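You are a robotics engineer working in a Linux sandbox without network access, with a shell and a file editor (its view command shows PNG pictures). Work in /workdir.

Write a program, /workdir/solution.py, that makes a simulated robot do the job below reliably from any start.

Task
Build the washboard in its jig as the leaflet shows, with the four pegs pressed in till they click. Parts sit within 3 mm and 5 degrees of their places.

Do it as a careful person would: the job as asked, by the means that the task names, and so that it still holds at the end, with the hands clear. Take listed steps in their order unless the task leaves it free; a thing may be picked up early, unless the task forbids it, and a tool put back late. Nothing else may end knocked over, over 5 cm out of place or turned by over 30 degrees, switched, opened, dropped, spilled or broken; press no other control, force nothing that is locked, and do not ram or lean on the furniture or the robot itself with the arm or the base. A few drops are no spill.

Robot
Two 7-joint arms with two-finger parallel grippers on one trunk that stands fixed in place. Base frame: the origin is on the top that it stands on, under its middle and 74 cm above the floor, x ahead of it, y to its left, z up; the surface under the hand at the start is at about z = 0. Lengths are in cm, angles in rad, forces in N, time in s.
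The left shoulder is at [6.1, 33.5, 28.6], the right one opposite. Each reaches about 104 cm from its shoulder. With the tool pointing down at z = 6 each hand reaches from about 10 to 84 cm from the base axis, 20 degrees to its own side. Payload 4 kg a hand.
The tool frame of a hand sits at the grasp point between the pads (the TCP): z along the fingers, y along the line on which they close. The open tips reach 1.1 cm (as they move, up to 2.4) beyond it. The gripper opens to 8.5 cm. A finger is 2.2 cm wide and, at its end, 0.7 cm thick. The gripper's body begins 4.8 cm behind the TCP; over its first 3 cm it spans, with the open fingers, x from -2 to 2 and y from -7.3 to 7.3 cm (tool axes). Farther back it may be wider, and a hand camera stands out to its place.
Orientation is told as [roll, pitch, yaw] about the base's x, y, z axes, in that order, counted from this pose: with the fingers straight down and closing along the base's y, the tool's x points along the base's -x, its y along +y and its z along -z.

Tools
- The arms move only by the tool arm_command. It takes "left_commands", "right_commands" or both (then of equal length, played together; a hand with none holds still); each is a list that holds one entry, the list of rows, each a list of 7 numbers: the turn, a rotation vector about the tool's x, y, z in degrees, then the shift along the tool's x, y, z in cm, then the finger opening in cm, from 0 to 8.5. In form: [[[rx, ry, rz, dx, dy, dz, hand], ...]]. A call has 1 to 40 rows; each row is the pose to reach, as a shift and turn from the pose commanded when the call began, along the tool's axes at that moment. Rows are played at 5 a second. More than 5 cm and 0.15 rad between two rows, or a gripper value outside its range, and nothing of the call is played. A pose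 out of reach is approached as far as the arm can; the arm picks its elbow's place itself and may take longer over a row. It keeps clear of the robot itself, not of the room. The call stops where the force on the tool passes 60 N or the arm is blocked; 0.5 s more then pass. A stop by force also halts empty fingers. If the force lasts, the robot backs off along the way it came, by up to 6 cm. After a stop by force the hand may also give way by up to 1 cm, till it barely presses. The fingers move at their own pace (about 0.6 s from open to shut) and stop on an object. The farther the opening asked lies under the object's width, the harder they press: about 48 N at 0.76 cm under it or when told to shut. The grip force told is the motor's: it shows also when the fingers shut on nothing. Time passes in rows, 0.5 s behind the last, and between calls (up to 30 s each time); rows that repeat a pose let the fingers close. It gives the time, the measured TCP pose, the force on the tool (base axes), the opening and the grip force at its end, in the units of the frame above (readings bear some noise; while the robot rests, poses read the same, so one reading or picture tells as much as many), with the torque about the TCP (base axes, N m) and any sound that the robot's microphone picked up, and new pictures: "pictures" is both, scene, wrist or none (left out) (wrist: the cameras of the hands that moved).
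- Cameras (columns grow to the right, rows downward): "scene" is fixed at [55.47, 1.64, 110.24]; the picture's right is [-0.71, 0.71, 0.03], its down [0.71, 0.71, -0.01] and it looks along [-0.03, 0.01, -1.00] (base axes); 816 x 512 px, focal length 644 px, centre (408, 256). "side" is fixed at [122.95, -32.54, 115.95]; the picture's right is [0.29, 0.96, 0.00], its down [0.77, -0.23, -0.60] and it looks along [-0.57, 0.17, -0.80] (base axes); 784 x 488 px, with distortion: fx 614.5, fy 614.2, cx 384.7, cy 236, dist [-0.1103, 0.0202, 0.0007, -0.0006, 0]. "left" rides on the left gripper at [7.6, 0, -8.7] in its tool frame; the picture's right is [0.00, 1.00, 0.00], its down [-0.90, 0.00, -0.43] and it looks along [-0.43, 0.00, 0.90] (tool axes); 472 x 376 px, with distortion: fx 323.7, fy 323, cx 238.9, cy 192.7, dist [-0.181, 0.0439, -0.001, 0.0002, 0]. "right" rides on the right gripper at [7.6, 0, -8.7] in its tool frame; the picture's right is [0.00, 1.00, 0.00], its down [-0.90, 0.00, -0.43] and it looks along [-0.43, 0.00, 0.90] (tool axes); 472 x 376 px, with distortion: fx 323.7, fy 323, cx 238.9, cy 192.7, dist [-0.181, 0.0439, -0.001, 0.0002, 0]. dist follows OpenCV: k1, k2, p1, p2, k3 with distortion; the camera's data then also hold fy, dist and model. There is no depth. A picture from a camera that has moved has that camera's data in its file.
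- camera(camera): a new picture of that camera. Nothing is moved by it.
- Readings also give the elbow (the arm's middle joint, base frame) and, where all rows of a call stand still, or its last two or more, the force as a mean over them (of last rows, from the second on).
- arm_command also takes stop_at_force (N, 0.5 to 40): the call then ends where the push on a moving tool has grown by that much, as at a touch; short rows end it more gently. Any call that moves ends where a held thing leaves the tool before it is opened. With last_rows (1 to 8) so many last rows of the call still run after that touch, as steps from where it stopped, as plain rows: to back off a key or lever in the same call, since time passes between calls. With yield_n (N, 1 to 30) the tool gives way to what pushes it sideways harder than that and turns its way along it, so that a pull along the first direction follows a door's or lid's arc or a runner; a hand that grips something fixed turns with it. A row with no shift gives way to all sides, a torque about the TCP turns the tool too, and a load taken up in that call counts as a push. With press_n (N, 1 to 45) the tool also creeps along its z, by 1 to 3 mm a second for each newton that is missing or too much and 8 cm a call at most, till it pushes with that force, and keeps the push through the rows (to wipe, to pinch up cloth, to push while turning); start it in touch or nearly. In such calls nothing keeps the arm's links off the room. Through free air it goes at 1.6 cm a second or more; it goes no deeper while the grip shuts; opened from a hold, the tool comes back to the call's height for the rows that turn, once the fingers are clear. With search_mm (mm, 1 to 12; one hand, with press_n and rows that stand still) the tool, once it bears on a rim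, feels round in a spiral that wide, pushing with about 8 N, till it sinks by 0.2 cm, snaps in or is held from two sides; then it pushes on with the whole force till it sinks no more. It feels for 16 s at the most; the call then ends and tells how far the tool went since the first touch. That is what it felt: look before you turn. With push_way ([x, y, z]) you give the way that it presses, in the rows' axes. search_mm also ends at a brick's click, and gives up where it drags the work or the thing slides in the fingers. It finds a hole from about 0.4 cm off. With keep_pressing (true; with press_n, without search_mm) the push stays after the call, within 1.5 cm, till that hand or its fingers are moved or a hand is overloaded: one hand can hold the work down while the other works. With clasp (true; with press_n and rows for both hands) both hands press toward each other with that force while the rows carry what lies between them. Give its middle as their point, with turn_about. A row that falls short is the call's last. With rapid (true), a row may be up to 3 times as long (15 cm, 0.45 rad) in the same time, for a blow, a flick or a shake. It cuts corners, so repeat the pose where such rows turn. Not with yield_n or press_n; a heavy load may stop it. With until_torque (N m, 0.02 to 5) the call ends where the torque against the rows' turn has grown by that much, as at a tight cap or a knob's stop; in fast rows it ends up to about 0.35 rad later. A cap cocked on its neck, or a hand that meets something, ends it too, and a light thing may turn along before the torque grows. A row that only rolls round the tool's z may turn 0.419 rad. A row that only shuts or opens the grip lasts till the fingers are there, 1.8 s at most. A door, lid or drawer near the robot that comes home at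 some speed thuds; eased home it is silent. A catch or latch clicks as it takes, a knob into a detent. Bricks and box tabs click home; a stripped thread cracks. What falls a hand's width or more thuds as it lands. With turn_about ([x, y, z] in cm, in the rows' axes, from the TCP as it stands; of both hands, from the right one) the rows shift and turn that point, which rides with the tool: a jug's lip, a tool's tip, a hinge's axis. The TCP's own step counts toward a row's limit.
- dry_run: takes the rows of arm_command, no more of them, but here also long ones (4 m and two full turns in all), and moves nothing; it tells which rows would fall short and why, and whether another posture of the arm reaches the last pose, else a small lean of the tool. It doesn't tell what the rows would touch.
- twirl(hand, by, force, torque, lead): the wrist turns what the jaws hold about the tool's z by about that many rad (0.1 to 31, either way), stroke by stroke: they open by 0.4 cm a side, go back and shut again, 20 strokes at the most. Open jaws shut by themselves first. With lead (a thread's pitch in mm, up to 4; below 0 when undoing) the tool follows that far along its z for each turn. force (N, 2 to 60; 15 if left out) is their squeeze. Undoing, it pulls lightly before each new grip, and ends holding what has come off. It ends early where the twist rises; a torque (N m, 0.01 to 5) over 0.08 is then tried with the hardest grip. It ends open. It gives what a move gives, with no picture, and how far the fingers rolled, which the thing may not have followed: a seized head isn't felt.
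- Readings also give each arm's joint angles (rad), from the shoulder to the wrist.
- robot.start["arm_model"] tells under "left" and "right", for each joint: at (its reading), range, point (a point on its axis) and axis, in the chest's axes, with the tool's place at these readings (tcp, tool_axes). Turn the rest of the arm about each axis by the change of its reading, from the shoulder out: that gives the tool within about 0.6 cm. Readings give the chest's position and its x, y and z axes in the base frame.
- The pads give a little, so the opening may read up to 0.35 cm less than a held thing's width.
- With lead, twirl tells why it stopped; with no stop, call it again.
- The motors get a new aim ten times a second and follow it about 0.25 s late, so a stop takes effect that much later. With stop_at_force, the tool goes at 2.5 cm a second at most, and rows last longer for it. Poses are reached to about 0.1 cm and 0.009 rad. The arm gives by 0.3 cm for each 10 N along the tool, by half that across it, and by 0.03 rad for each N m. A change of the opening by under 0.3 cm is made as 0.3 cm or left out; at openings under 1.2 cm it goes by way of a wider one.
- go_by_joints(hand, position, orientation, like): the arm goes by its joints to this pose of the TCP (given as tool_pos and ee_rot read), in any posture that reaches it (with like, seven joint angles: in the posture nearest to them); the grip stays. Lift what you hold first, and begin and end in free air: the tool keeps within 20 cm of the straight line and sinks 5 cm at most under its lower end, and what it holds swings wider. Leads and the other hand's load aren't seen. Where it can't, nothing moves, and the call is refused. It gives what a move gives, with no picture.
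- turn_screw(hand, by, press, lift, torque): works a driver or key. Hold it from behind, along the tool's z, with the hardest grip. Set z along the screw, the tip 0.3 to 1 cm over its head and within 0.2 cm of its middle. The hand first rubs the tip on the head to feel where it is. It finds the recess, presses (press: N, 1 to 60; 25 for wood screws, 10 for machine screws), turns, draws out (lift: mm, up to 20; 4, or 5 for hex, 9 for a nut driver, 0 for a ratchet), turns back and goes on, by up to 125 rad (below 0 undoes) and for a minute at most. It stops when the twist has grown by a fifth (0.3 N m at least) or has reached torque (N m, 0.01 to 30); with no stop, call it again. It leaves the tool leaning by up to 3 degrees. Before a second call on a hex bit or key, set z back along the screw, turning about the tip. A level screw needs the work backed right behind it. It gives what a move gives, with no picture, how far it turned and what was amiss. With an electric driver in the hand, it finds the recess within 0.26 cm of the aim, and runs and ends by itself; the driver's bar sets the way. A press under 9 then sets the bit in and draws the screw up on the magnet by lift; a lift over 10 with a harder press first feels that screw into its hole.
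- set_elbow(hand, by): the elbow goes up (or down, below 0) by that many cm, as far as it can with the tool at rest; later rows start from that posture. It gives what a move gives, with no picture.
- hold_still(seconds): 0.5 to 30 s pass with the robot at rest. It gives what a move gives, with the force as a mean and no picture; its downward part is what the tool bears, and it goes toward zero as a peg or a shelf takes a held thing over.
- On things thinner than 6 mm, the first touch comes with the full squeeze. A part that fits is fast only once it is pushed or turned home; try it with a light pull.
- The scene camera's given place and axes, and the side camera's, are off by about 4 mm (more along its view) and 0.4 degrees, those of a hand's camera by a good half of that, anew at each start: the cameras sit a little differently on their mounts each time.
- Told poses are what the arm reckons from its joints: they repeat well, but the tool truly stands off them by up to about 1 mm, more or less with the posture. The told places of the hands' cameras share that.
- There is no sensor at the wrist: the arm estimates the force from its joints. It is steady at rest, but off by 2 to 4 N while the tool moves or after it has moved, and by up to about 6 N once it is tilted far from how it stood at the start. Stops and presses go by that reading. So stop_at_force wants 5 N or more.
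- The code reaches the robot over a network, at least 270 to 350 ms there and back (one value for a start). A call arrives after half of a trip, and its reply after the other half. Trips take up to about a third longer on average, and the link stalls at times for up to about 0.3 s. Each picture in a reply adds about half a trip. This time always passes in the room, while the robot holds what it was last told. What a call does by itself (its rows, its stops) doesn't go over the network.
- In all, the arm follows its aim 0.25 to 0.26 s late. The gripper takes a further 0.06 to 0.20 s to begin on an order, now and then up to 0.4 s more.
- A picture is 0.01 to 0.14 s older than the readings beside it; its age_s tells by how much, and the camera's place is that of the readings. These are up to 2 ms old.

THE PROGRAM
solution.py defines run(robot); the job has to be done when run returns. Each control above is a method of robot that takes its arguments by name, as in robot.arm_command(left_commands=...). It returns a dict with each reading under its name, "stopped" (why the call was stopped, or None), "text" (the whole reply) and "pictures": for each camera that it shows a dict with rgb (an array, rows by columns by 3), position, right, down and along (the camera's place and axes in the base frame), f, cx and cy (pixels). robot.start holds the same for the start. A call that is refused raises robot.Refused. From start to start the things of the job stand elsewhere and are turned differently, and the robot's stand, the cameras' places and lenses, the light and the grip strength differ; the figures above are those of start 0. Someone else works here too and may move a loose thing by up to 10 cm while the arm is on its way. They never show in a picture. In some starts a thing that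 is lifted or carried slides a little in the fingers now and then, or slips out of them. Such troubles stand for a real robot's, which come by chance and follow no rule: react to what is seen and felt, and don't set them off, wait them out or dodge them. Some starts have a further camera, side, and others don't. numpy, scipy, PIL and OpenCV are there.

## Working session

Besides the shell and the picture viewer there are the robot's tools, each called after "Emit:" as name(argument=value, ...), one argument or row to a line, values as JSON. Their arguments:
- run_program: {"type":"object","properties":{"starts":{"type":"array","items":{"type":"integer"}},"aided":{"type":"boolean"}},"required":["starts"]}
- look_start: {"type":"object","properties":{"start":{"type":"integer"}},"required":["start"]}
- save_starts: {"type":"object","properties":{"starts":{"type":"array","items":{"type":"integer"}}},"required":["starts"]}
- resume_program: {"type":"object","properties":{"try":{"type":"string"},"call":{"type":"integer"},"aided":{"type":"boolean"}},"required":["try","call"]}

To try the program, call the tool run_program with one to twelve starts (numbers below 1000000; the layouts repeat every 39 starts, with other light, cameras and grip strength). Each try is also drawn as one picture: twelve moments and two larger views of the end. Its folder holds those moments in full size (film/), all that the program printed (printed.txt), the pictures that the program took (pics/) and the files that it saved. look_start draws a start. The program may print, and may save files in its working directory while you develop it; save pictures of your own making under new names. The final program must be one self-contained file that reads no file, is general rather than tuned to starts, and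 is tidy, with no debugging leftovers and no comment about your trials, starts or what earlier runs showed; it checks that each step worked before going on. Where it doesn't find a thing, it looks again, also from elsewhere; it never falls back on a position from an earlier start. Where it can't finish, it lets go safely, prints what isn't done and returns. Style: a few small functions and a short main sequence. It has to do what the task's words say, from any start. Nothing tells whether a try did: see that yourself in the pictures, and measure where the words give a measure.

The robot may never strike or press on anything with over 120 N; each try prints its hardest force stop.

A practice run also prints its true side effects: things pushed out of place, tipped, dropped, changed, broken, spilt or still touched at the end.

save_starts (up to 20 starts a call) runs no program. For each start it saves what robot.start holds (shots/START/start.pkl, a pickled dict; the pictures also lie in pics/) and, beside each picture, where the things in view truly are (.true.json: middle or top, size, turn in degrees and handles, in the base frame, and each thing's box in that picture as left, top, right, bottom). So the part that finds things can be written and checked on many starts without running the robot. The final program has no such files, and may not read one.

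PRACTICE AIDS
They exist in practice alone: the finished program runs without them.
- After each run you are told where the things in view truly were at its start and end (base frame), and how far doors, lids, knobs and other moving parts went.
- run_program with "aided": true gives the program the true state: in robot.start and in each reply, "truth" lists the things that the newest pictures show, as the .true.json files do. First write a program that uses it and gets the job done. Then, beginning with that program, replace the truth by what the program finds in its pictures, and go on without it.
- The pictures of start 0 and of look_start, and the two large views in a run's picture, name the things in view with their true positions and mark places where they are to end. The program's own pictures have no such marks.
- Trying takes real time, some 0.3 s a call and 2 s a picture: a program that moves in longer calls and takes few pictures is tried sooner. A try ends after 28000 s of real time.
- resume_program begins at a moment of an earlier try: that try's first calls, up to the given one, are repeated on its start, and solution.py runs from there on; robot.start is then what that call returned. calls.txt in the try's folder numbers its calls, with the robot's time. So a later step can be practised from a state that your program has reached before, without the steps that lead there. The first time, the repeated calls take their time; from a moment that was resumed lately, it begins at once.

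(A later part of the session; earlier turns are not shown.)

```bash
cd /workdir && cat src/60_bench.py
```

```text
# ---------------------------------------------------------------- the bench

COUNTS = {"leg": 2, "rail": 4, "peg": 4}           # of all other kinds there is one
TRAYS = {"rail tray": "rail", "panel tray": "ribbed panel", "leg tray": "leg"}   # and what is on its side toward -x
LOOKOUTS = ((42, 36, 40, -1.57, 0), (66, 28, 36, np.pi, 0.45), (62, 10, 36, np.pi, 0.3), (46, 8, 38, 1.4, 0),
            (30, 20, 40, np.pi, 0))                # x, y, z, yaw and tilt of the left tool; the right one mirrors them
IN_HAND = np.array([0.4, 0.06, 0.4, 0.01, 0.05, 0.01])   # how far a load may have moved, along and about the tool's axes
WALL = box((-38, 0, 50), (10, 100, 50))            # the table ends at a wall; in the frame of the rail tray
BORNE_OUT = 0.4                                    # the least support of a measurement


def bears_out(pose, support, before):
    """Whether to believe a measurement; less will do if it shows no change."""
    return support > BORNE_OUT or (support > 0.7 * BORNE_OUT and distance(pose, before) < 0.12)


class Bench:
    """The arms and all that is known of the things on the table."""

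    def __init__(self, robot):
        self.robot = robot
        self.arms = [Arm(robot, "left"), Arm(robot, "right")]
        self.bases = [box((*place[:2], 15), (5.5, 5.5, 15)) for place in (0 * UP, *(arm.shoulder for arm in self.arms))]
        self.things = []
        self.leads = {}      # by kind: places to look near
        self.refuted = []    # things that turned out not to be there
        self.hints = []      # things as they would be if they had slipped into their seat
        self.tried = []      # tool poses at which a part was looked at or gripped: next time, others are better

    def all(self, kind, built=None):
        return [thing for thing in self.things if thing.kind == kind and built in (None, thing.built)]

    def missing(self, kind):
        return COUNTS.get(kind, 1) - len(self.all(kind))

    def forget(self, thing):
        self.things.remove(thing)
        self.leads[thing.kind] = [thing.pose[:3, 3], *self.leads.get(thing.kind, [])[-1:]]

    def boxes(self, *but):
        """The boxes of all things on the table but these, which may also be given by their kind."""
        but = [*but, *(arm.load for arm in self.arms)]
        return [one for thing in self.things if thing not in but and thing.kind not in but for one in thing.boxes()]

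    def wall(self):
        return [one for tray in self.all("rail tray") for one in placed(tray.pose, [WALL])]

    def solids(self, arm, *but):
        """What the arm has to keep clear of; the other one is at rest by then, unless it holds something."""
        other, = (one for one in self.arms if one is not arm)
        upper_arm = box(other.shoulder + (2, 0, 18), (7, 5, 26))
        hand = [box(self.lookout(other, 0)[:3, 3] + 20 * UP, (8, 6, 22))]
        if other.load:
            hand = [box(ball[:3], [0.9 * ball[3]] * 3) for ball in hand_balls(other.gap)[1]]
            hand = placed(other.pose, hand + other.load_boxes())
        return [TABLE, *self.wall(), upper_arm, *hand, *self.boxes(*but)]

    def free(self, arm, poses):
        """At which of the poses the arm and its load are well clear of everything."""
        return arm.clearance(poses, max(arm.gap, arm.opening), self.solids(arm), box_points(arm.load_boxes())) > 1.2

    @staticmethod
    def lookout(arm, number, aside=0.0):
        """A pose high over the table; the first is where the arm rests."""
        x, y, z, yaw, tilt = LOOKOUTS[number]
        side = np.sign(arm.shoulder[1])
        return level(x - 4 * aside, side * (y + 6 * aside), z, side * (yaw + 0.4 * aside)) @ DOWN @ turn(y=tilt)

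    def wake(self):
        """Raise both arms and bring them to rest in the posture that all later moves start from."""
        for arm in self.arms:
            calibrate(arm, [], [])
            arm.rise_to(38)
        for arm in self.arms:
            arm.go_by_joints(self.lookout(arm, 0))

    def rest(self, arm):
        if distance(arm.aim, self.lookout(arm, 0)) > 1:
            arm.travel(self.lookout(arm, 0), self.solids(arm))

    def travel(self, arm, pose):
        """Take the arm to the pose clear of everything, with the other arm out of the way."""
        for other in self.arms:
            if other is not arm and not other.load:
                self.rest(other)
        if not arm.way_to(pose, self.solids(arm)):
            self.rest(arm)
        arm.travel(pose, self.solids(arm))

    def views_from(self, arm, poses, opening=OPEN):
        """Pictures from the poses, or from higher up where something is near; some may be out of reach."""
        views, arm.opening = [], 0 if arm.load else opening
        for pose in poses:
            tries = np.array([arm.raised(pose, by) for by in (0, 3, 6, 10)])
            free = self.free(arm, tries)
            if free.any() and arm.way_to(tries[free][0], self.solids(arm)):
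                self.travel(arm, tries[free][0])
                views.append(arm.look())
        return views

    def look_over(self, arm, pose, height):
        """Two pictures from above a tool pose, one from each side."""
        across = pose[:3, 1] * [1, 1, 0] / norm(pose[:2, 1])
        sides = [arm.raised(frame(side * across) @ pose, height) for side in (-4, 4)]
        return self.views_from(arm, sorted(sides, key=lambda side: distance(side, arm.aim)), 6.5)

    def look_closely(self, arms, point, nearest, *but, facing=None):
        """Three pictures of a point, side by side, from where a hand has the best view of it past all things but these.

        facing is the direction from which it is seen best, if that is not from above.
        """
        around, boxes, options = point + np.r_[np.eye(3), -np.eye(2, 3)], self.boxes(*but), []
        for arm in arms:
            arm.opening = 0 if arm.load else OPEN
            for way, tilt, farther in product(AROUND[::2], (0, 0.45 if facing is None else -0.4), (0, 5, 11)):
                middle = arm.looking_at(point, way @ DOWN @ turn(y=tilt), nearest + farther)
                poses = np.array([middle @ shift(y=y) for y in (-5, 0, 5)])
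                room = arm.posture(poses)[3].min()
                if room > 0 and self.free(arm, poses).all():
                    hid = np.mean([hidden(eye, around, boxes) for eye in (poses @ arm.camera)[:, :3, 3]])
                    slant = tilt / 3 if facing is None else 2 * facing @ (middle @ arm.camera)[:3, 2]
                    effort = distance(arm.aim, middle) / 200 + angle_between(arm.aim, middle) / 30 + arm.across(poses).max()
                    again = sum(distance(middle, pose) < 6 and angle_between(middle, pose) < 0.8 for pose in self.tried)
                    options.append((hid + farther / 30 + slant + effort + 0.15 * again - min(room, 0.4), arm, poses))
        if not options:
            return []
        _, arm, poses = min(options, key=lambda option: option[0])
        self.tried.append(poses[1])
        return self.views_from(arm, poses)

    def measure(self, views, thing, spread=None, pivot=None):
        """Correct the pose of a thing that has hardly moved; True if the pictures bear it out."""
        pose, support = refit(views, thing, thing.spread if spread is None else spread, self.boxes(thing), pivot)
        if thing.kind == "peg":
            plum = [view.in_tint(*PEG_TINT) for view in views]
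            support = max(support, stands_out(plum, Thing("peg", pose), self.boxes(thing)))
        seen = bears_out(pose, support, thing.pose)
        if seen:
            thing.pose = pose
        return seen

    def measure_load(self, arm, freedom=1.0):
        """Correct how the load sits in the hand, unless it is hidden; False if the picture does not bear it out."""
        view = arm.look(at_load=True)
        arm.load.pose = view.tool @ arm.hold
        shown, whole = (len(sighting(view, arm.load, arm.load.pose, boxes)[1]) for boxes in (self.boxes(), []))
        if shown < whole / 2:
            return True
        pivot = level(*apply(view.tool, (0, 0, 1.8)), heading(view.tool @ turn(z=np.pi / 2)) - np.pi / 2)
        spread = IN_HAND * freedom * [0.2 if arm.load.kind == "peg" else 1, 1, 1, 1, 1, 1]
        far = {"rail": 5.0, "peg": 0.5}.get(arm.load.kind, 2.0) * spread[2] / IN_HAND[2]
        slides = [(0, 0, -by, 0, 0, 0) for by in np.arange(0.4, far, 0.4)]
        pose, support = refit([view], arm.load, spread, self.boxes(), pivot, slides)
        seen = bears_out(pose, support, arm.load.pose)
        if seen:
            arm.load.pose, arm.hold = pose, inv(view.tool) @ pose
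        return seen


# ---------------------------------------------------------------- taking stock


def guesses(bench, views, kind, anyhow):
    """Where things of a kind may be, as confirm() takes them; anyhow, if they may have fallen."""
    def rated(pose, fallen, score, odds):
        thing = Thing(kind, pose, fallen)
        doubts = sum(not apart(thing, other) for other in bench.refuted if other.kind == kind)
        score *= all(apart(thing, other) for other in bench.all(kind)) * all(beyond(pose[:3, 3], *one) > 0 for one in wall)
        return score * odds * 0.7 ** doubts * credit(thing, boxes, 1.3), thing, score

    boxes, wall = bench.boxes(), bench.wall()
    looks = [(LAID_OUT[kind], False, bench.boxes(*TRAYS))] if kind in LAID_OUT else []
    looks += [(look, True, bench.boxes("jig", *TRAYS)) for look in FALLEN.get(kind, []) if anyhow]
    found = [rated(hint.pose, True, 2.2, 1.0) for hint in bench.hints if hint.kind == kind != "peg"]
    for look, fallen, masks in looks:
        regions = [(place, (25, 25) if fallen else (12, 12), 1.0) for place in bench.leads.get(kind, [])]
        regions += [] if kind in TRAYS else [(*WHOLE_TABLE, 0.6)]
        found += surest([rated(pose, fallen, score / look.least, odds) for middle, half, odds in regions
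                         for pose, score in scan(views, look, middle, half, masks + bench.bases, 12)],
                        5 + 3 * bench.missing(kind))
    if kind == "peg" and bench.hints[0].kind == "peg":
        found += [rated(pose, True, score / PEG_ON_TOP.least, 0.8)
                  for pose, score in scan(views, PEG_ON_TOP, bench.all("jig")[0].pose[:3, 3], (18, 18), [], 6)]
    return found


def search(bench, views, kind, anyhow=False):
    """Add the things of a kind that are still missing, as far as the pictures show them, and give them."""
    count = bench.missing(kind)
    found = confirm(views, guesses(bench, views, kind, anyhow), bench.boxes(), count) if count else []
    bench.things += found
    return found


def face(thing, side, point):
    """Of the two poses of a thing that look alike from above, give it the one that has the point on this side."""
    if apply(inv(thing.pose), point) @ side < 0:
        thing.pose = thing.pose @ turn(z=np.pi)


def search_tray(bench, views, kind):
    """Look for a tray under the parts that were laid out on it."""
    parts = [part.pose[:3, 3] for part in bench.all(TRAYS[kind], False) if not part.fallen]
    if parts:
        bench.leads.setdefault(kind, [np.median(parts, axis=0)])
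    for tray in search(bench, views, kind):
        face(tray, (-1, 0, 0), bench.leads[kind][0])
        if kind == "rail tray":
            bench.leads["peg"] = [tray.pose[:3, 3]]
            bench.refuted += [Thing("peg", tray.pose @ shift(-3.2, y, 1.5)) for y in 2 * HOLDERS]    # the dark sockets


def still_stands(bench, views, part):
    """False if pictures from afar and from near show that a built part is not in its place."""
    def gone(pictures):
        return 0 < refit(pictures, part, part.spread, bench.boxes(part))[1] < 0.35

    return not (gone(views) and gone(bench.look_closely(bench.arms, part.pose[:3, 3], 34, part)))


def recheck(bench, views):
    """Follow the jig with what is built in it, and forget the parts that are not where they were."""
    for jig in bench.all("jig"):
        before = jig.pose
        if not bench.measure(views, jig):
            bench.forget(jig)
            if not search(bench, views, "jig"):
                bench.things.append(jig)
        for thing in bench.things:
            if thing.built:
                thing.pose = bench.all("jig")[0].pose @ inv(before) @ thing.pose
    bench.things = [thing for thing in bench.things if thing.built or thing.kind != "peg"]
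    for thing in bench.things[:]:
        if thing.built:
            if thing.kind in ("leg", "rail") and not still_stands(bench, views, thing):
                bench.forget(thing)
        elif not bench.measure(views, thing) and thing.kind in FALLEN:
            bench.forget(thing)


def survey(bench):
    """Look the table over, again from other places if need be, till all that is needed has been found."""
    kinds = ["leg", "jig", "head board", "leaflet", "rail", "ribbed panel"]
    kinds += ["peg"] * (len(bench.all("leg", True)) == 2)
    first = not bench.things
    for aside in (0, 1, -0.5):
        seen = {arm: bench.views_from(arm, [bench.lookout(arm, k, aside) for k in range(len(LOOKOUTS))]) for arm in bench.arms}
        views = sum(seen.values(), [])
        recheck(bench, views)
        for kind in kinds:
            for lead in bench.leads.get(kind, [])[:1] if bench.missing(kind) and not first else []:
                views += bench.look_closely(bench.arms, lead * [1, 1, 0] + 5 * aside * UP, 46)
            if first and kind == "ribbed panel":
                bench.leads[kind] = [board.pose[:3, 3] for board in bench.all("head board")]
            search(bench, views, kind, anyhow=not first or aside != 0)
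            if first and kind in ("leg", "rail"):
                for arm in bench.arms:
                    calibrate(arm, seen[arm], [*bench.all("leg"), *bench.all("rail"), *bench.all("jig")])
        for kind in TRAYS:
            search_tray(bench, views, kind)
        for leaflet, jig in product(bench.all("leaflet"), bench.all("jig")):
            face(leaflet, (0, -1, 0), jig.pose[:3, 3])
        if not any(map(bench.missing, kinds)):
            break
```

```bash
cd /workdir && cat src/70_work.py
```

```text
# ---------------------------------------------------------------- planning a move

SPARE = 1.2                                        # how much wider than a part the fingers are beside it
EITHER_WAY = [np.eye(4), turn(z=np.pi)]
FEET = {"leg": 1.0, "rail": RAIL_END, "peg": PEG_HALF, **dict.fromkeys(BOARDS, BOARD_HALF_HEIGHT)}   # below the origin

# How to move a part: the pose that it is taken to have, the tool's pose in its frame, the openings of the fingers
# on it and beside it, and its turn in the seat.
Plan = namedtuple("Plan", "part pose arm grasp openings way")


class Seat:
    """A place for a part.

    supports are the things that bear it, and where() gives its pose on them; it may be let go at
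    any of the turns of that pose. It goes in by depth, and meets the supports at spots along its x.
    """

    def __init__(self, kind, supports, where, turns, depth, spots=(0,)):
        self.kind, self.supports, self.where, self.turns, self.depth = kind, supports, where, turns, depth
        self.spots = spots
        self.feet = np.array([(x, 0, -FEET[kind]) for x in spots])


def grasp_set(width, ways, spare=SPARE):
    """From pairs of a pose of the finger tips and what speaks against it: tool poses, costs and the openings."""
    tips, costs = map(np.array, zip(*ways))
    return tips @ shift(z=-tip_reach(width)), costs + 0.6 * (SPARE - spare), (width, width + spare)


def from_above(z, tilts=(0, -0.25, 0.25), x=0.0, cost=0.0):
    return [(shift(x, z=z) @ way @ DOWN @ turn(y=tilt), cost + abs(tilt)) for way, tilt in product(EITHER_WAY, tilts)]


def aslant(about, slants, spins, depths, sides=(0,), cost=0.0):
    """The finger tips by depths beyond the origin of a frame, with the hand at slants in degrees to its z."""
    return [(about @ spin @ turn(y=slant) @ DOWN @ shift(side, z=depth) @ way,
             cost + 0.3 * min(slant, 0.5) + 0.7 * (max(depths) - depth) + 0.5 * abs(side))
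            for slant, spin, depth, side, way in product(np.radians(slants), spins, depths, sides, EITHER_WAY)]


LYING = (45, 60, 75, 90, 105)
ASIDE = (0, -0.35, 0.35, -0.7, 0.7)
BY_ITS_FACES = grasp_set(0.6, from_above(BOARD_HALF_HEIGHT - 3.4))
BY_ITS_EDGES = [way for z, slant in product((0, -2, -4), (60, 75, 90, 105))    # a corner of each tip passes its mid-plane
                for way in aslant(shift(0, 1.1 * abs(np.cos(np.radians(slant))), z), [slant], [AROUND[6]],
                                  (0.9, 0.6, 0.35, 0.19), cost=1 - 0.05 * z)]
BY_ITS_SIDES = [way for x, z in product((0, -2, 2, -4, 4), (-0.6, -0.3, 0, 0.3))
                for way in from_above(z, (0, -0.25, 0.25, -0.5, 0.5), x, 0.1 * abs(x) + z + 0.6)]
BY_ITS_BODY = [way for z in (2.5, 0.5, 4.5) for way in aslant(shift(z=z), LYING, AROUND[::6], (0.9, 0.5, 0.1), cost=1.5 + 0.1 * abs(z - 2.5))]
BY_ITS_HEAD = aslant(shift(z=0.45), (0, 30, *LYING, 120, 135, 150, 165), AROUND, (0.75, 0.5, 0.3), ASIDE)
BY_HEAD_AND_TIP = [way for spin, skew in product(AROUND, np.radians([0, -35, 35, -55, 55]))
                   for way in aslant(spin @ turn(np.pi / 2) @ turn(z=skew), [0], [np.eye(4)], (0.75, 0.5, 0.3), ASIDE, 1 + abs(skew))]
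GRASPS = {
    "leg": [grasp_set(3.2, BY_ITS_SIDES, spare) for spare in (SPARE, 0.5)],
    "rail": [grasp_set(2.4, from_above(RAIL_END - 5.6)), *(grasp_set(2.4, BY_ITS_BODY, spare) for spare in (SPARE, 0.5))],
    "head board": [BY_ITS_FACES, *(grasp_set(5.9, BY_ITS_EDGES, spare) for spare in (SPARE, 0.5))],
    "ribbed panel": [BY_ITS_FACES],
    "peg": [grasp_set(width, ways, spare) for width, ways in ((1.9, BY_ITS_HEAD), (2.3, BY_HEAD_AND_TIP)) for spare in (SPARE, 0.35)],
}


def strain(bench, arm, part, poses, openings, rise):
    """For tool poses at a part: below 0 if the arm is easy there and that much higher, infinite if it cannot be there."""
    room, free, higher = np.zeros(len(poses)), np.full(len(poses), 0.2), poses.copy()
    higher[:, 2, 3] += rise
    able = (poses[:, 2, 2] < 0.05) & (np.abs(poses[:, 2, 1]) < 0.45)
    if able.any():
        room[able] = np.minimum(arm.posture(poses[able])[3], arm.posture(higher[able])[3])
    able = room > 0
    for opening in openings:
        if able.any():
            free[able] = np.minimum(free[able], arm.clearance(poses[able], opening, bench.solids(arm, part)))
            able &= free > 0.02
    return np.where(able, arm.across(poses) - np.minimum(room, 0.5) - free, np.inf)


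def awkwardness(bench, arm, part, seat, tools):
    """For the tool at each turn of a seat: a cost for a poor view of it, and for letting go above it."""
    cost = 0.9 * np.sqrt(np.array(seat.turns)[:, 2, 3]) + 0.6 * np.maximum(-tools[:, 2, 0], 0) * bool(seat.supports)
    if seat.kind == "rail" and seat.supports:
        foot, boxes = apply(seat.where(), [(x, 0, -4.5) for x in (-1.3, 1.3)]), bench.boxes(part)
        cost += [hidden(eye + 2 * UP, foot, boxes).mean() for eye in (tools @ arm.camera)[:, :3, 3]]
    return cost


def plan(bench, parts, seat, arms=None):
    """The best plan to bring one of the parts to the seat; None if there is no way."""
    goals, rises = seat.where() @ np.array(seat.turns), seat.depth + 1 - np.array(seat.turns)[:, 2, 3]
    flips = [np.eye(4)] + [turn(*np.pi * axis) for axis in np.eye(3) if seat.kind in BOARDS and parts[0].fallen]
    best, least = None, np.inf
    for (grasps, costs, openings), part, flip, arm in product(GRASPS[seat.kind], parts, flips, arms or bench.arms):
        if costs.min() - 1.4 >= least:
            continue
        pose = part.pose @ flip
        taking = costs + strain(bench, arm, part, pose @ grasps, openings, 4)
        taking += sum(np.abs((pose @ grasps - tool) * [1, 1, 1, 0.2]).max((1, 2)) < 0.2 for tool in bench.tried)
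        for k in np.argsort(taking)[:np.isfinite(taking).sum()]:
            if taking[k] - 0.7 >= least:
                break
            tools = goals @ grasps[k]
            total = taking[k] + strain(bench, arm, part, tools, openings, rises)
            if total.min() < least:
                total += awkwardness(bench, arm, part, seat, tools)
            j = total.argmin()
            ends = shift(z=4) @ pose @ grasps[k], shift(z=rises[j]) @ tools[j]
            load = placed(inv(grasps[k]), part.shape.boxes)
            if (total[j] < least and route(arm, *ends, bench.solids(arm, part), openings[1], load, [0.5])
                    and route(arm, bench.lookout(arm, 0), ends[0], bench.solids(arm), openings[1], [], [0.5])):
                best, least = Plan(part, pose, arm, grasps[k], openings, seat.turns[j]), total[j]
    return best


# ---------------------------------------------------------------- taking a part


def not_there(bench, part, support=0.0):
    """Doubt the part's place, twice over if nothing speaks for it."""
    bench.refuted += [Thing(part.kind, part.pose)] * (2 if support < 0.3 else 1)
    return Stuck(f"the {part.kind} is not where it was", part)


def right_way_up(bench, rail):
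    """The pose of a fallen rail that has its z toward the end with the hole."""
    def likely(pose):
        hole = Thing("hole", pose @ shift(z=RAIL_END))
        if abs(pose[2, 2]) > 0.8:
            return pose[2, 2]
        views = bench.look_closely(bench.arms, hole.pose[:3, 3], 17, rail, facing=pose[:3, 2])
        return fit(views, hole, (0.15, 0.15, 0.1, 0.01, 0.01, 0.01), bench.boxes(), reaches=(4, 2, 2))[1] or 0.45

    return max([rail.pose, rail.pose @ turn(y=np.pi)], key=likely)


def look_at_part(bench, part, seat):
    """Measure a loose part from near, if may be with the hand as it is to take it."""
    rough = None if part.fallen else plan(bench, [part], seat)
    if part.kind == "peg":
        views = bench.look_closely(bench.arms, head_of(part.pose), 17, part)
        pose, support = peg_at(views, head_of(part.pose), bench.boxes(part)) if views else (None, 0)
    elif rough:
        pose, support = best_fit(bench.look_over(rough.arm, rough.pose @ rough.grasp, 9), part, bench.boxes(part))
    else:
        pose, support = best_fit(bench.look_closely(bench.arms, part.pose[:3, 3], 23, part), part, bench.boxes(part))
    if support < (0.42 if part.kind == "peg" else 0.35):
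        raise not_there(bench, part, support)
    part.pose = pose
    if part.kind == "rail" and part.fallen:
        part.pose = right_way_up(bench, part)


def grip(bench, choice):
    """Close the fingers on the part."""
    part, arm, grasp = choice.part, choice.arm, choice.grasp
    part.pose, arm.width = choice.pose, choice.openings[0]
    bench.tried.append(part.pose @ grasp)
    arm.set_opening(choice.openings[1])
    bench.travel(arm, arm.raised(part.pose @ grasp, 3 if part.kind == "peg" else 7))
    if not bench.measure([arm.look()], part, (0.5, 0.5, 0.003, 0.001, 0.001, 0.03), frame(part.pose[:3, 3])):
        raise Stuck(f"the {part.kind} has moved", part)
    take = part.pose @ grasp
    if not arm.feel(take, 10, step=0.4):
        if distance(arm.pose, take) > 0.6:
            raise Stuck(f"the fingers met something beside the {part.kind}")
        arm.play([shift(z=0.1) @ take])
    arm.set_opening(0)
    if abs(arm.gap - arm.width + 0.1) > 0.3:
        raise Stuck(f"the fingers missed the {part.kind}")
    square = untwist(inv(arm.pose) @ take) * [1, 0, 1, 0, 1, 0]     # the pads centre the part and set it square
    arm.load, arm.hold, part.source = part, twist(square) @ inv(grasp), part.pose


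def pick(bench, choice):
    """Take the part and lift it clear of its holder."""
    part, arm = choice.part, choice.arm
    grip(bench, choice)
    bench.measure_load(arm, 1 if part.fallen else (2, 1, 0.05, 1, 0.05, 1))
    low, height = arm.aim, part.pose[2, 3]
    if not (arm.feel(shift(z=4) @ low, 30, step=0.5) and load_seen(bench, arm) and part.pose[2, 3] > height + 2.5):
        arm.feel(low, 8, step=0.3)
        release(arm)
        raise Stuck(f"the {part.kind} did not come up with the hand")


def load_seen(bench, arm):
    """Measure the load, if need be again from higher up; True if a picture bears it out."""
    for _ in range(2):
        if bench.measure_load(arm):
            return True
        arm.go(arm.raised(arm.aim, 2))
    return bench.measure_load(arm)


def release(arm):
    arm.load = None
    arm.set_opening(arm.width + SPARE)
    arm.go(arm.raised(arm.aim, 6))


def set_down(bench, arm, pose):
    """Set the load down on something flat, at this pose."""
    bench.travel(arm, arm.raised(pose @ inv(arm.hold), 3.5))
    bench.measure_load(arm)
    if arm.feel(shift(z=1) @ pose @ inv(arm.hold), 8, step=0.4):
        arm.feel(shift(z=-0.1) @ pose @ inv(arm.hold), 6)
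    arm.load.fallen = True
    release(arm)


RESTS = {"leg": (1, np.eye(4), [np.eye(4)]), "rail": (RAIL_END, np.eye(4), EITHER_WAY),   # height, lie, and turns as good
         "peg": (PEG_HEAD, turn(y=np.pi / 2), AROUND)}


def resting_places(bench, part):
    """Seats for the part on the free part of the leg tray, those with most room around them first."""
    for tray in bench.all("leg tray") if part.kind in RESTS else []:
        height, lie, spins = RESTS[part.kind]
        places = np.array([shift(x, y, TRAY_TOP + height) @ yaw for x, y, yaw in product((0, -6, 6, -12, 12), (0, -3, 3), AROUND[::2])])
        points = np.array([apply(place @ lie, box_points(part.shape.boxes)) for place in places])
        room = gaps(apply(tray.pose, points), 0, bench.boxes(part, tray), 5) * (np.abs(points) < (19, 7, 99)).all((1, 2))
        turns = [shift(z=drop) @ lie @ spin for drop, spin in product((0, 0.35, 0.7, 1.05), spins)]
        for place in tray.pose @ places[np.argsort(-room, kind="stable")[:min(24, np.sum(room > 1.5))]]:
            yield Seat(part.kind, [], place.copy, turns, 1)


def lay_out(bench, part, seat):
    """Set the part down so that a hand can take it to the seat; True if there was a way to."""
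    lying = part.pose
    for rest in resting_places(bench, part):
        choice = plan(bench, [part], rest)
        part.pose = rest.where() @ rest.turns[0]
        onward = choice and plan(bench, [part], seat)
        part.pose = lying
        if onward:
            pick(bench, choice)
            set_down(bench, choice.arm, rest.where() @ choice.way)
            return True
    return False


def hand_over(bench, part, seat):
    """Have one hand take a lying board and hold it out upright to the other; gives the other's plan, if there is a way."""
    lying = part.pose
    for (z, x), (giver, taker) in product(product((20, 25, 30), (58, 50)), (bench.arms, bench.arms[::-1])):
        place = level(x, 0, z, np.pi * (giver.shoulder[1] < 0))
        giving = plan(bench, [part], Seat(part.kind, [], place.copy, [turn(z=yaw) for yaw in (0, -0.4, 0.4)], 1), [giver])
        part.pose = place @ giving.way if giving else lying
        taking = giving and plan(bench, [part], seat, [taker])
        part.pose = lying
        if taking:
            pick(bench, giving)
            bench.travel(giver, place @ giving.way @ inv(giver.hold))
            bench.measure_load(giver)
            grip(bench, taking._replace(pose=part.pose @ inv(place @ giving.way) @ taking.pose))
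            giver.load, part.source = None, giving.pose
            giver.set_opening(giver.width + SPARE)
            giver.go(giver.aim @ shift(z=-8))
            return taking
    return None


def ways_out(bench, part):
    """Level shifts that give a lying part more room for a hand, the best first."""
    middle, points, boxes = part.pose[:3, 3], box_points(part.boxes()), bench.boxes(part)
    points[:, 2] = points[:, 2].min() + 0.6
    shifts = np.array([length * way[:3, 0] for length, way in product((2, 4, 6, 9, 12), AROUND)])
    rooms = np.array([gaps(points + share * shifts[:, None], 0, boxes, 3) for share in np.linspace(0, 1, 7)])
    overhead = gaps((middle + 10 * UP + np.r_[shifts, [0 * UP]])[:, None], 0, boxes, 10)
    inward = norm(middle - bench.all("jig")[0].pose[:3, 3]) - norm(middle + shifts - bench.all("jig")[0].pose[:3, 3], axis=1)
    gains = rooms[-1] - rooms[0] + 0.4 * (overhead[:-1] - overhead[-1]) + 0.03 * inward - 0.1 * norm(shifts, axis=1)
    gains[rooms.min(0) < rooms[0] - 0.2] = 0
    return shifts[np.argsort(-gains)[:np.sum(gains > 0)]]


def drag(bench, part):
    """Slide a lying part clear of what hems it in, with the shut fingers pressed on it; True if there was a way to."""
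    if part.kind == "peg" or np.ptp(box_points(part.boxes())[:, 2]) > 7:
        return False
    thickness = {"leg": 1.0, "rail": 1.2}.get(part.kind, 0.3)
    poses = frame(part.pose[:3, 3] + (thickness + tip_reach(0)) * UP) @ np.array(AROUND) @ DOWN
    for by, arm in product(ways_out(bench, part)[:12], sorted(bench.arms, key=lambda arm: norm(arm.shoulder - part.pose[:3, 3]))):
        strains = np.max([strain(bench, arm, part, frame(share * by) @ poses, [0], 4) for share in (0, 0.5, 1)], axis=0)
        if np.isfinite(strains.min()):
            arm.opening, start = 0, poses[strains.argmin()]
            bench.travel(arm, arm.raised(start, 3))
            if arm.feel(shift(z=-1) @ start, 6):
                raise not_there(bench, part)
            arm.play([arm.aim] * 5 + line(arm.aim, frame(by) @ arm.aim, 0.65), press_n=8)
            part.pose, part.fallen = frame(by) @ part.pose, True
            arm.go(arm.raised(arm.aim, 6))
            return True
    return False


def fetch(bench, seat):
    """Pick up a part for the seat, one that has fallen first; gives the plan for it."""
    parts = sorted(bench.all(seat.kind, False), key=lambda part: not part.fallen)
    if len(parts) > 1 and not parts[0].fallen:
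        handiest = plan(bench, parts, seat)
        parts.sort(key=lambda part: not (handiest and part is handiest.part))
    for part in parts:
        for tries in range(4):
            look_at_part(bench, part, seat)
            choice = plan(bench, [part], seat)
            if choice:
                pick(bench, choice)
                return choice
            choice = part.kind == "head board" and part.fallen and hand_over(bench, part, seat)
            if choice:
                return choice
            if tries == 3 or not (lay_out(bench, part, seat) or drag(bench, part)):
                break
    raise Stuck(f"there is no {seat.kind} that a hand can take to its place")


# ---------------------------------------------------------------- seating a part


def measure_supports(bench, arm, seat, tool):
    """Measure what bears the seat, with the hand as it is to come there, else from where it can be seen."""
    spots = sorted(apply(seat.where(), seat.feet), key=lambda spot: norm(spot - arm.aim[:3, 3]))
    upright, height = tool[2, 2] < -0.8, seat.depth + (5 if seat.kind == "rail" else 3)
    if upright:
        shifts = [(spot - apply(tool, (4, 0, 0))) * [1, 1, 0] for spot in spots] if len(seat.supports) > 1 else [0 * UP]
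        views = [view for by in shifts for view in bench.look_over(arm, frame(by) @ tool, height)]
        if all([bench.measure(views, support) for support in seat.supports]):
            return
    views = [view for spot in spots for view in bench.look_closely([arm], spot + seat.depth * UP, 17, *seat.supports)]
    if not all([bench.measure(views, support) for support in seat.supports]):
        raise Stuck(f"what is to bear the {seat.kind} is not where it was")


def height_in(seat, arm):
    """How far the load is above its place, at the foot where it is highest."""
    return (apply(arm.pose @ arm.hold, seat.feet) - apply(seat.where(), seat.feet))[:, 2].max()


def lower(bench, arm, seat, height, force, step):
    """Feel straight down till the load is at this height above its place; True if it got there."""
    beyond_it = 0.45 if seat.kind == "peg" else 0.1      # a peg has to be pushed, and the arm gives
    arm.feel(shift(z=height - beyond_it - height_in(seat, arm)) @ arm.aim, force, step)
    bench.measure_load(arm)
    return height_in(seat, arm) < height + (0.7 if seat.kind in BOARDS else 0.3)    # grooves hide how a board lies


def ease_home(bench, arm, seat):
    """Push a load that sticks in its seat while it is moved a little to and fro; True if it went home."""
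    nudges = [shift(x, y) for x, y in ((0, 0), (0, 0.2), (0, -0.2), (0.2, 0), (-0.2, 0), (0, 0))]
    rows = [seat.where() @ nudge @ inv(seat.where()) @ arm.aim for nudge in nudges for _ in range(4)]
    arm.play(rows, press_n=18, push_way=(-arm.aim[2, :3]).tolist())
    bench.measure_load(arm)
    return height_in(seat, arm) < 0.2


def sidle(arm, seat, tool):
    """Take a board in between the tenons, to this tool pose: one corner first, which nudges its rail aside for the other."""
    foot, slant = tool @ arm.hold @ shift(z=-BOARD_HALF_HEIGHT), 1 / np.ptp(seat.spots)
    steps = ((-0.3, 2.2, slant), (-0.3, 1.35, slant), (0.25, 1.35, slant), (0.25, 0.5, 0), (0, 0.5, 0))
    first, *others = (foot @ shift(x, z=z) @ turn(y=lean) @ inv(foot) @ tool for x, z, lean in steps)
    arm.go(first)
    return all(arm.feel(pose, 8, step=0.25) for pose in others)


def pecks(seat, ring):
    """Small changes of a seat's pose to try in turn: none, then those on a ring."""
    pitch = ring * 0.1
    shifts = [shift(pitch * np.cos(angle), pitch * np.sin(angle)) for angle in np.linspace(0, 2 * np.pi, 4 * ring + 3)[1:]]
    turns = [turn(z=side * 2 * pitch / np.ptp(seat.spots)) for side in (-1, 1) if len(seat.spots) > 1]
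    return [np.eye(4), *turns, *shifts] if ring else [np.eye(4)] * 2


def insert(bench, arm, seat, way):
    """Lower the load into its seat; if it catches, lift it and try again, later on a little to one side."""
    def tool(height, peck=np.eye(4)):
        return shift(z=height - end) @ seat.where() @ peck @ way @ inv(arm.hold)

    def goes_in(peck):
        if grooved and not sidle(arm, seat, tool(hover, peck)):
            return False
        arm.settle(tool(hover, peck), apply(arm.hold, seat.feet))
        if not lower(bench, arm, seat, entry, 14 if seat.kind == "peg" else 8, 0.1):
            return False
        return not entry or lower(bench, arm, seat, end, 18, 0.3) or (not end and ease_home(bench, arm, seat))

    grooved = seat.kind in BOARDS and seat.supports
    hover = seat.depth + (-1.4 if grooved else 0.25)
    entry, end = max(0, seat.depth - (3 if seat.kind in BOARDS else 0.5)), way[2, 3]
    for ring in (0, 1, 2):
        if seat.supports:
            measure_supports(bench, arm, seat, tool(0))
        bench.measure_load(arm)
        bench.travel(arm, arm.raised(tool(seat.depth), 2.5))
        if not load_seen(bench, arm):
            raise Stuck(f"the {seat.kind} has turned in the hand")
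        for peck in pecks(seat, ring):
            if goes_in(peck):
                return
            arm.go(shift(z=seat.depth + 0.8 - height_in(seat, arm)) @ arm.aim, step=1)
    raise Stuck(f"the {seat.kind} does not go into its place")


def sits(bench, arms, part, seat, views=()):
    """Look whether the part sits in the seat, and if so count it as built."""
    before, spread = part.pose, (0.05 if part.kind in BOARDS else 0.3, 0.3, 0.3, 0.01, 0.015, 0.05)
    part.pose = seat.where()
    top = part.pose[:3, 3] + FEET[part.kind] * UP
    seen = bench.measure(views, part, spread) or bench.measure(bench.look_closely(arms, top, 20, part), part, spread)
    off = inv(seat.where()) @ part.pose
    part.built = seen and norm(apply(off, seat.feet) - seat.feet, axis=1).max() < 0.33 and abs(heading(off)) < 0.09
    part.pose = seat.where() @ level(*off[:2, 3], 0, heading(off)) if part.built else part.pose if seen else before
    return part.built


def bring(bench, seat):
    """Bring a loose part into the seat; gives the arm that holds it there."""
    bench.hints = [Thing(seat.kind, shift(z=share * seat.depth) @ seat.where()) for share in (0, 0.5, 1)]
    choice = fetch(bench, seat)
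    insert(bench, choice.arm, seat, choice.way)
    return choice.arm


def built_in(bench, seat):
    return next((part for part in bench.all(seat.kind, True) if distance(part.pose, seat.where()) < 2), None)


def put_in(bench, seat):
    """Fill the seat, unless a part has slipped into it, and see that the part sits; gives the part."""
    for part in bench.all(seat.kind, False):
        if distance(part.pose, seat.where()) < 1 and sits(bench, bench.arms, part, seat):
            return part
    arm = bring(bench, seat)
    part = arm.load
    release(arm)
    part.pose, part.fallen = seat.where(), True
    if not sits(bench, [arm], part, seat, bench.look_over(arm, arm.aim, 3)):
        raise Stuck(f"the {part.kind} does not sit in its place", part)
    return part
```

```bash
cd /workdir && cat src/80_pegs.py src/90_main.py; cat dev/log.py
```

```text
# ---------------------------------------------------------------- pegs


def start_peg(bench, seat):
    """Put a peg so far into the hole that it stays there; gives the peg."""
    arm = bring(bench, seat)
    peg, arm.load.built = arm.load, True
    release(arm)
    return peg


def above_peg(bench, peg):
    """The arm that is easiest with its shut fingers just over the peg, and its pose there."""
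    poses = frame(peg.pose[:3, 3] + (PEG_HALF + tip_reach(0) + 0.8) * UP) @ np.array(AROUND) @ DOWN
    costs = {(arm, k): distance(arm.aim, pose) / 100 + angle_between(arm.aim, pose) / 10 - min(room, 0.5)
             for arm in bench.arms for k, (pose, room) in enumerate(zip(poses, arm.posture(poses)[3]))}
    arm, k = min(costs, key=costs.get)
    return arm, poses[k]


def press(bench, peg, hole):
    """Press the peg with the shut fingers, harder and harder, till it clicks."""
    arm, above = above_peg(bench, peg)
    home = hole.pose[2, 3] + PEG_HALF + tip_reach(0) - 0.04
    arm.opening = 0
    bench.travel(arm, arm.raised(above, 2))
    arm.settle(above, np.array([tip_reach(0) * UP]))
    if arm.feel(shift(z=home - 0.7 - above[2, 3]) @ arm.aim, 6):
        raise Stuck("there is no peg in the hole", peg)
    for force in (20, 32, 45):
        arm.play([arm.aim] * 10, press_n=force)
        clicked = "snap" in str(arm.reply.get("heard"))
        if clicked:
            break
    peg.pressed = abs(arm.pose[2, 3] - home) < (0.4 if clicked else 0.15)
    peg.pose = hole.pose @ shift(z=0.1)
    arm.go(shift(z=2) @ above)
    if not peg.pressed:
        raise Stuck("the peg does not go home", peg)


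# ---------------------------------------------------------------- the job

ATTEMPTS = 8                                       # at one step of the leaflet


def in_jig(jig):
    return Seat("leg", [jig], lambda: jig.pose @ shift(z=JIG_TOP + 1), [np.eye(4)], 1.2, (-15, 15))


def in_mortise(leg, x):
    return Seat("rail", [leg], lambda: leg.pose @ shift(x, z=1 + RAIL_BODY), EITHER_WAY, RAIL_END - RAIL_BODY)


def lined_up(things, spots, z):
    """The level pose, z higher than the things, whose x axis best has them at these spots."""
    places = np.array([thing.pose[:3, 3] for thing in things])
    along = (spots - np.mean(spots)) @ places
    return level(*places.mean(0) + z * UP, np.arctan2(along[1], along[0])) @ shift(-np.mean(spots))


def in_grooves(kind, rails):
    spots = np.array([-0.5, 0.5]) * distance(rails[0].pose, rails[1].pose)
    height = BOARD_HALF_HEIGHT - RAIL_BODY
    return Seat(kind, rails, lambda: lined_up(rails, spots, height), EITHER_WAY, RAIL_BODY + RAIL_END, spots)


def on_tenons(holes):
    """The leg sticks just short of the rails' shoulders while it is held, and settles once it is let go."""
    depth = RAIL_END - RAIL_BODY
    return Seat("leg", holes, lambda: lined_up(holes, MORTISES, 1 - depth), [shift(z=0.4)], depth, MORTISES)


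def in_hole(hole, depth=0.5):
    """A peg that is only started."""
    return Seat("peg", [hole], lambda: hole.pose @ shift(z=PEG_HALF - depth), AROUND, depth)


def build(bench):
    """Do those steps of the leaflet that are still to do."""
    def fill(seat, step=put_in):
        return built_in(bench, seat) or step(bench, seat)

    if bench.missing("jig"):
        raise Stuck("the jig is not to be found")
    leg = fill(in_jig(*bench.all("jig")))
    rails = [fill(in_mortise(leg, x)) for x in MORTISES]
    fill(in_grooves("head board", rails[:2]))
    fill(in_grooves("ribbed panel", rails[2:]))
    holes = [Thing("hole", rail.pose @ shift(z=RAIL_END)) for rail in rails]
    fill(on_tenons(holes))
    if not bench.all("peg"):
        survey(bench)
    for hole in holes:
        peg = fill(in_hole(hole), start_peg)
        if not peg.pressed:
            press(bench, peg, hole)


def attempt(step, bench, *more):
    """Run a step; if it does not work out, say why and give False."""
    try:
        step(bench, *more)
        return True
    except (Stuck, bench.robot.Refused) as trouble:
        print(trouble)
        if isinstance(trouble, Stuck) and trouble.astray:
            bench.forget(trouble.astray)
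        return False


def put_back(bench, arm):
    """Put the load back where it was taken."""
    part = arm.load
    if part.fallen or part.kind == "leg":
        set_down(bench, arm, part.source)
    else:
        insert(bench, arm, Seat(part.kind, [], lambda: part.source, [], 2.4), np.eye(4))
        release(arm)


def let_go(bench, arm):
    """Lower the load till something bears it, and let it go."""
    part = arm.load
    arm.feel(shift(z=-box_points(part.boxes())[:, 2].min()) @ arm.aim, 6, step=0.3)
    part.fallen = True
    release(arm)


def withdraw(bench, arm):
    """Raise the empty hand and bring it to rest."""
    if arm.opening == 0:
        arm.set_opening(min(arm.gap + SPARE, OPEN))
    arm.rise_to(32)
    if not attempt(Bench.rest, bench, arm):
        arm.rise_to(44)
        arm.go_by_joints(bench.lookout(arm, 0))


def back_off(bench):
    """Put back what a hand holds, and bring both arms to rest."""
    for arm in bench.arms:
        for step in (put_back, let_go):
            if arm.load:
                attempt(step, bench, arm)
    for arm in bench.arms:
        if distance(arm.aim, bench.lookout(arm, 0)) > 1:
            attempt(withdraw, bench, arm)


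def still_to_do(bench):
    done = [thing.kind for thing in bench.things if thing.built and (thing.kind != "peg" or thing.pressed)]
    left = {kind: COUNTS.get(kind, 1) - done.count(kind) for kind in ("leg", "rail", *BOARDS, "peg")}
    return ", ".join(f"{count} x {kind}" for kind, count in left.items() if count)


def finish(bench):
    """Build, and after each trouble look the table over and go on, as long as that leads somewhere."""
    failures = Counter()
    while failures[still_to_do(bench)] < ATTEMPTS:
        back_off(bench)
        if attempt(survey, bench) and attempt(build, bench):
            break
        failures[still_to_do(bench)] += 1
    back_off(bench)
    print(f"not in place: {still_to_do(bench)}" if still_to_do(bench) else "the washboard is built")


def run(robot):
    bench = Bench(robot)
    attempt(Bench.wake, bench)
    finish(bench)

# ======== DEV HOOKS
import pickle as _pk, os as _os
_print=print;_LOG=open('log.txt','w')
def print(*a,**k):
    _print(*a,file=_LOG,flush=True)
    if not str(a[0]).startswith((' ','==','##')): _print(*a)
np.set_printoptions(precision=2,suppress=True,linewidth=200)
_N=[0]; _B=[None]
def _s(T):
    u=untwist(T); return '[%.2f %.2f %.2f | %.1f %.1f %.1f]'%(*u[:3],*np.degrees(u[3:]))
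def _t(T):
    l,y=lean_and_yaw(T); return '[%.2f %.2f %.2f | lean %.1f %.1f yaw %.1f]'%(*T[:3,3],*np.degrees(l[:2]),np.degrees(y))
_play=Arm.play
def _logplay(self,poses,**o):
    try: ok=_play(self,poses,**o)
    except Stuck as e: ok=e
    r=self.reply;h=self.hand
    ex=[l for l in r['text'].split('\n') if not l.startswith(('left_','right_','time','chest','left joints allow','right joints allow','stops so'))]
    e=untwist(inv(poses[-1])@self.pose)
    print('  t%.0f %s n%d %s err[%.2f %.2f %.2f|%.1f %.1f %.1f] F%s T%s gap %.2f/%.0f q3=%.1f q7=%.1f'%(r['time'],h[0],len(poses),_t(self.pose),*e[:3],*np.degrees(e[3:]),r[h+'_contact_force'],r[h+'_ft_torque'],self.gap,r[h+'_grasp_force'],r[h+'_joint angles'][2],r[h+'_joint angles'][6]),o or '',' | '.join(ex)[:400])
    if isinstance(ok,Stuck): raise ok
    return ok
Arm.play=_logplay
_look=Arm.look
def _loglook(self,*a,**k):
    v=_look(self,*a,**k);_N[0]+=1;v.n=_N[0];v.saved=1
    _pk.dump(dict(pic=v.pic,mount=inv(v.told)@v.pose,tool=v.tool,fingers=v.fingers,hand=self.hand),open('view%03d.pkl'%v.n,'wb'))
    return v
Arm.look=_loglook
_vinit=View.__init__
def _loginit(self,picture,*a,**k):
    _vinit(self,picture,*a,**k);self.pic=picture
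View.__init__=_loginit
_F=[0]
_FITS=[];_QUIET=[0];_INH=[0]
_ml=Bench.measure_load
def _logml(self,*a,**k):
    _INH[0]=1
    try: return _ml(self,*a,**k)
    finally: _INH[0]=0
Bench.measure_load=_logml

class _Counted:
    def __init__(s,robot,n=0): s._r=robot;s.n=n;s.start=robot.start;s.Refused=robot.Refused
    def __getattr__(s,k):
        f=getattr(s._r,k)
        def g(*a,**kw):
            s.n+=1;r=f(*a,**kw)
            if k in('set_elbow','go_by_joints'): h=kw['hand'];print('  t%.0f'%r['time'],k,h,'q3=%.2f'%r[h+'_joint angles'][2],r[h+'_tool_pos'],r[h+'_elbow'],r['stopped'],' | '.join(l for l in r['text'].split('\n') if not l.startswith(('left_','right_','time','chest')))[:200])
            return r
        return g
def checkpoint(bench):
    r=bench.robot
    def strip(o): return {k:v for k,v in vars(o).items() if k not in('robot','arms','shape')}
    things=[(t.kind,strip(t)) for t in bench.things]
    st=dict(things=things,arms=[{**strip(a),'reply':{k:v for k,v in a.reply.items() if k not in('pictures','truth')},'load':bench.things.index(a.load) if a.load else None} for a in bench.arms],n=r.n,bench=dict(tried=bench.tried,leads=bench.leads,refuted=[(t.kind,t.pose) for t in bench.refuted],hints=[(t.kind,t.pose) for t in bench.hints]))
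    _pk.dump(st,open('ck%03d.pkl'%r.n,'wb'));print('== checkpoint',r.n,[t.kind for t in bench.things if t.built][-1:])
def restore(robot,st):
    b=Bench.__new__(Bench);b.robot=_Counted(robot,st['n']);b.things=[];b.arms=[];b.leads={};b.refuted=[];b.hints=[];b.tried=[];vars(b).update(st.get('bench',{}))
    for k in('refuted','hints'): setattr(b,k,[Thing(*x) for x in getattr(b,k)])
    for k,d in st['things']:
        t=Thing(k,d['pose']);vars(t).update(d);b.things.append(t)
    for d in st['arms']:
        a=Arm.__new__(Arm);a.width=0;vars(a).update(d);a.robot=b.robot;a.load=None if d['load'] is None else b.things[d['load']];b.arms.append(a)
    return b

_Bi=Bench.__init__
def _binit(self,robot): _Bi(self,_Counted(robot))
Bench.__init__=_binit
def _ck(name):
    f=globals()[name]
    def g(bench,*a,**k):
        checkpoint(bench);print('####',name,*[x.kind for x in a if hasattr(x,'kind')][:1]);return f(bench,*a,**k)
    globals()[name]=g
for _n in ('put_in','start_peg','press','survey'): _ck(_n)
def _quiet(name):
    f=globals()[name]
    def g(*a,**k):
        _QUIET[0]+=1
        try: return f(*a,**k)
        finally: _QUIET[0]-=1
    globals()[name]=g
_fit=fit
def fit(views,thing,*a,**k):
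    r=_fit(views,thing,*a,**k)
    if not _QUIET[0]: _note(views,thing,*r,a[1],None,a[0],'PLAIN')
    return r
_quiet('confirm');_quiet('refit');_quiet('best_fit');_quiet('peg_at')
def _note(views,thing,pose,sup,boxes,pivot,spread,tag=''):
    if _QUIET[0]: return
    pv=thing.pose if pivot is None else pivot;_F[0]+=1
    print('    fit#%d %s%s %s views %s sup %.2f -> %s delta %s'%(_F[0],thing.kind,' INHAND' if _INH[0] else '',tag,[getattr(v,'n',0) for v in views],sup,_s(pose),_s(inv(pv)@pose@inv(thing.pose)@pv)))
    _FITS.append(dict(views=[getattr(v,'n',0) for v in views],kind=thing.kind,prior=thing.pose,pose=pose,sup=sup,spread=spread,boxes=list(boxes),pivot=pivot,fallen=thing.fallen))
    with open('fits.pkl','ab') as f: _pk.dump(_FITS[-1],f)
_refit=refit;_best=best_fit;_peg_at=peg_at;_confirm=confirm
def refit(views,thing,spread,boxes,pivot=None,starts=()):
    r=_refit(views,thing,spread,boxes,pivot,starts);_note(views,thing,*r,boxes,pivot,spread);return r
def best_fit(views,thing,boxes):
    r=_best(views,thing,boxes);_note(views,thing,*r,boxes,None,None,'BEST');return r
def peg_at(views,head,boxes):
    r=_peg_at(views,head,boxes);_note(views,Thing('peg',frame(head)),*r,boxes,None,None,'AT %s axis %s'%(head,r[0][:3,2]));return r
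def confirm(views,guesses,known,count):
    r=_confirm(views,guesses,known,count)
    for t in r: print('  FOUND',t.kind,'fallen'*t.fallen,_s(t.pose),'axis',t.pose[:3,2],'score/odds',[(round(float(s),2),round(float(o),2)) for o,g,s in guesses if g is t])
    if len(r)<count and guesses: print('  NOTFOUND',guesses[0][1].kind,count-len(r),'views',[getattr(v,'n',0) for v in views])
    return r
_survey=survey
def survey(bench):
    _survey(bench)
    for a in bench.arms: print('  mount',untwist(a.mount)*[1,1,1,1e3,1e3,1e3])
_settle=Arm.settle
def _logsettle(self,pose,tips):
    _settle(self,pose,tips);print('    settled miss',(apply(self.pose,tips)-apply(pose,tips))[[0,-1]].ravel(),'feet',apply(self.pose,tips)[[0,-1]].ravel())
Arm.settle=_logsettle
def _hs(seat,arm): return (apply(arm.pose@arm.hold,seat.feet)-apply(seat.where(),seat.feet))[:,2]
_lower=lower;_ease=ease_home
def lower(bench,arm,seat,height,*a):
    r=_lower(bench,arm,seat,height,*a);print('    LOWER',seat.kind,'to %.2f'%height,r,'heights',_hs(seat,arm));return r
def ease_home(bench,arm,seat):
    r=_ease(bench,arm,seat);print('    EASE',seat.kind,r,'heights',_hs(seat,arm));return r
_pick=pick
def pick(bench,c):
    print('    PICK',c.part.kind,c.arm.hand,'slant %.0f w%.1f'%(np.degrees(np.arccos(np.clip(-c.grasp[2,2],-1,1))),c.openings[1]),_s(c.pose),_t(c.pose@c.grasp));return _pick(bench,c)
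_set_down=set_down
def set_down(bench,arm,pose):
    print('    SETDOWN',arm.load.kind,_s(pose));return _set_down(bench,arm,pose)
_drag=drag
def drag(bench,part):
    p=part.pose;checkpoint(bench);r=_drag(bench,part);print('    DRAG',part.kind,r,_s(p),'by',(part.pose-p)[:3,3]);return r
_rwu=right_way_up
def right_way_up(bench,rail):
    r=_rwu(bench,rail);print('    WAYUP axis',r[:3,2]);return r
import traceback as _tb
_run=run
def run(robot):
    try: _run(robot)
    except Exception as e:
        print('  '+_tb.format_exc());print('CRASH',repr(e)[:150])
```

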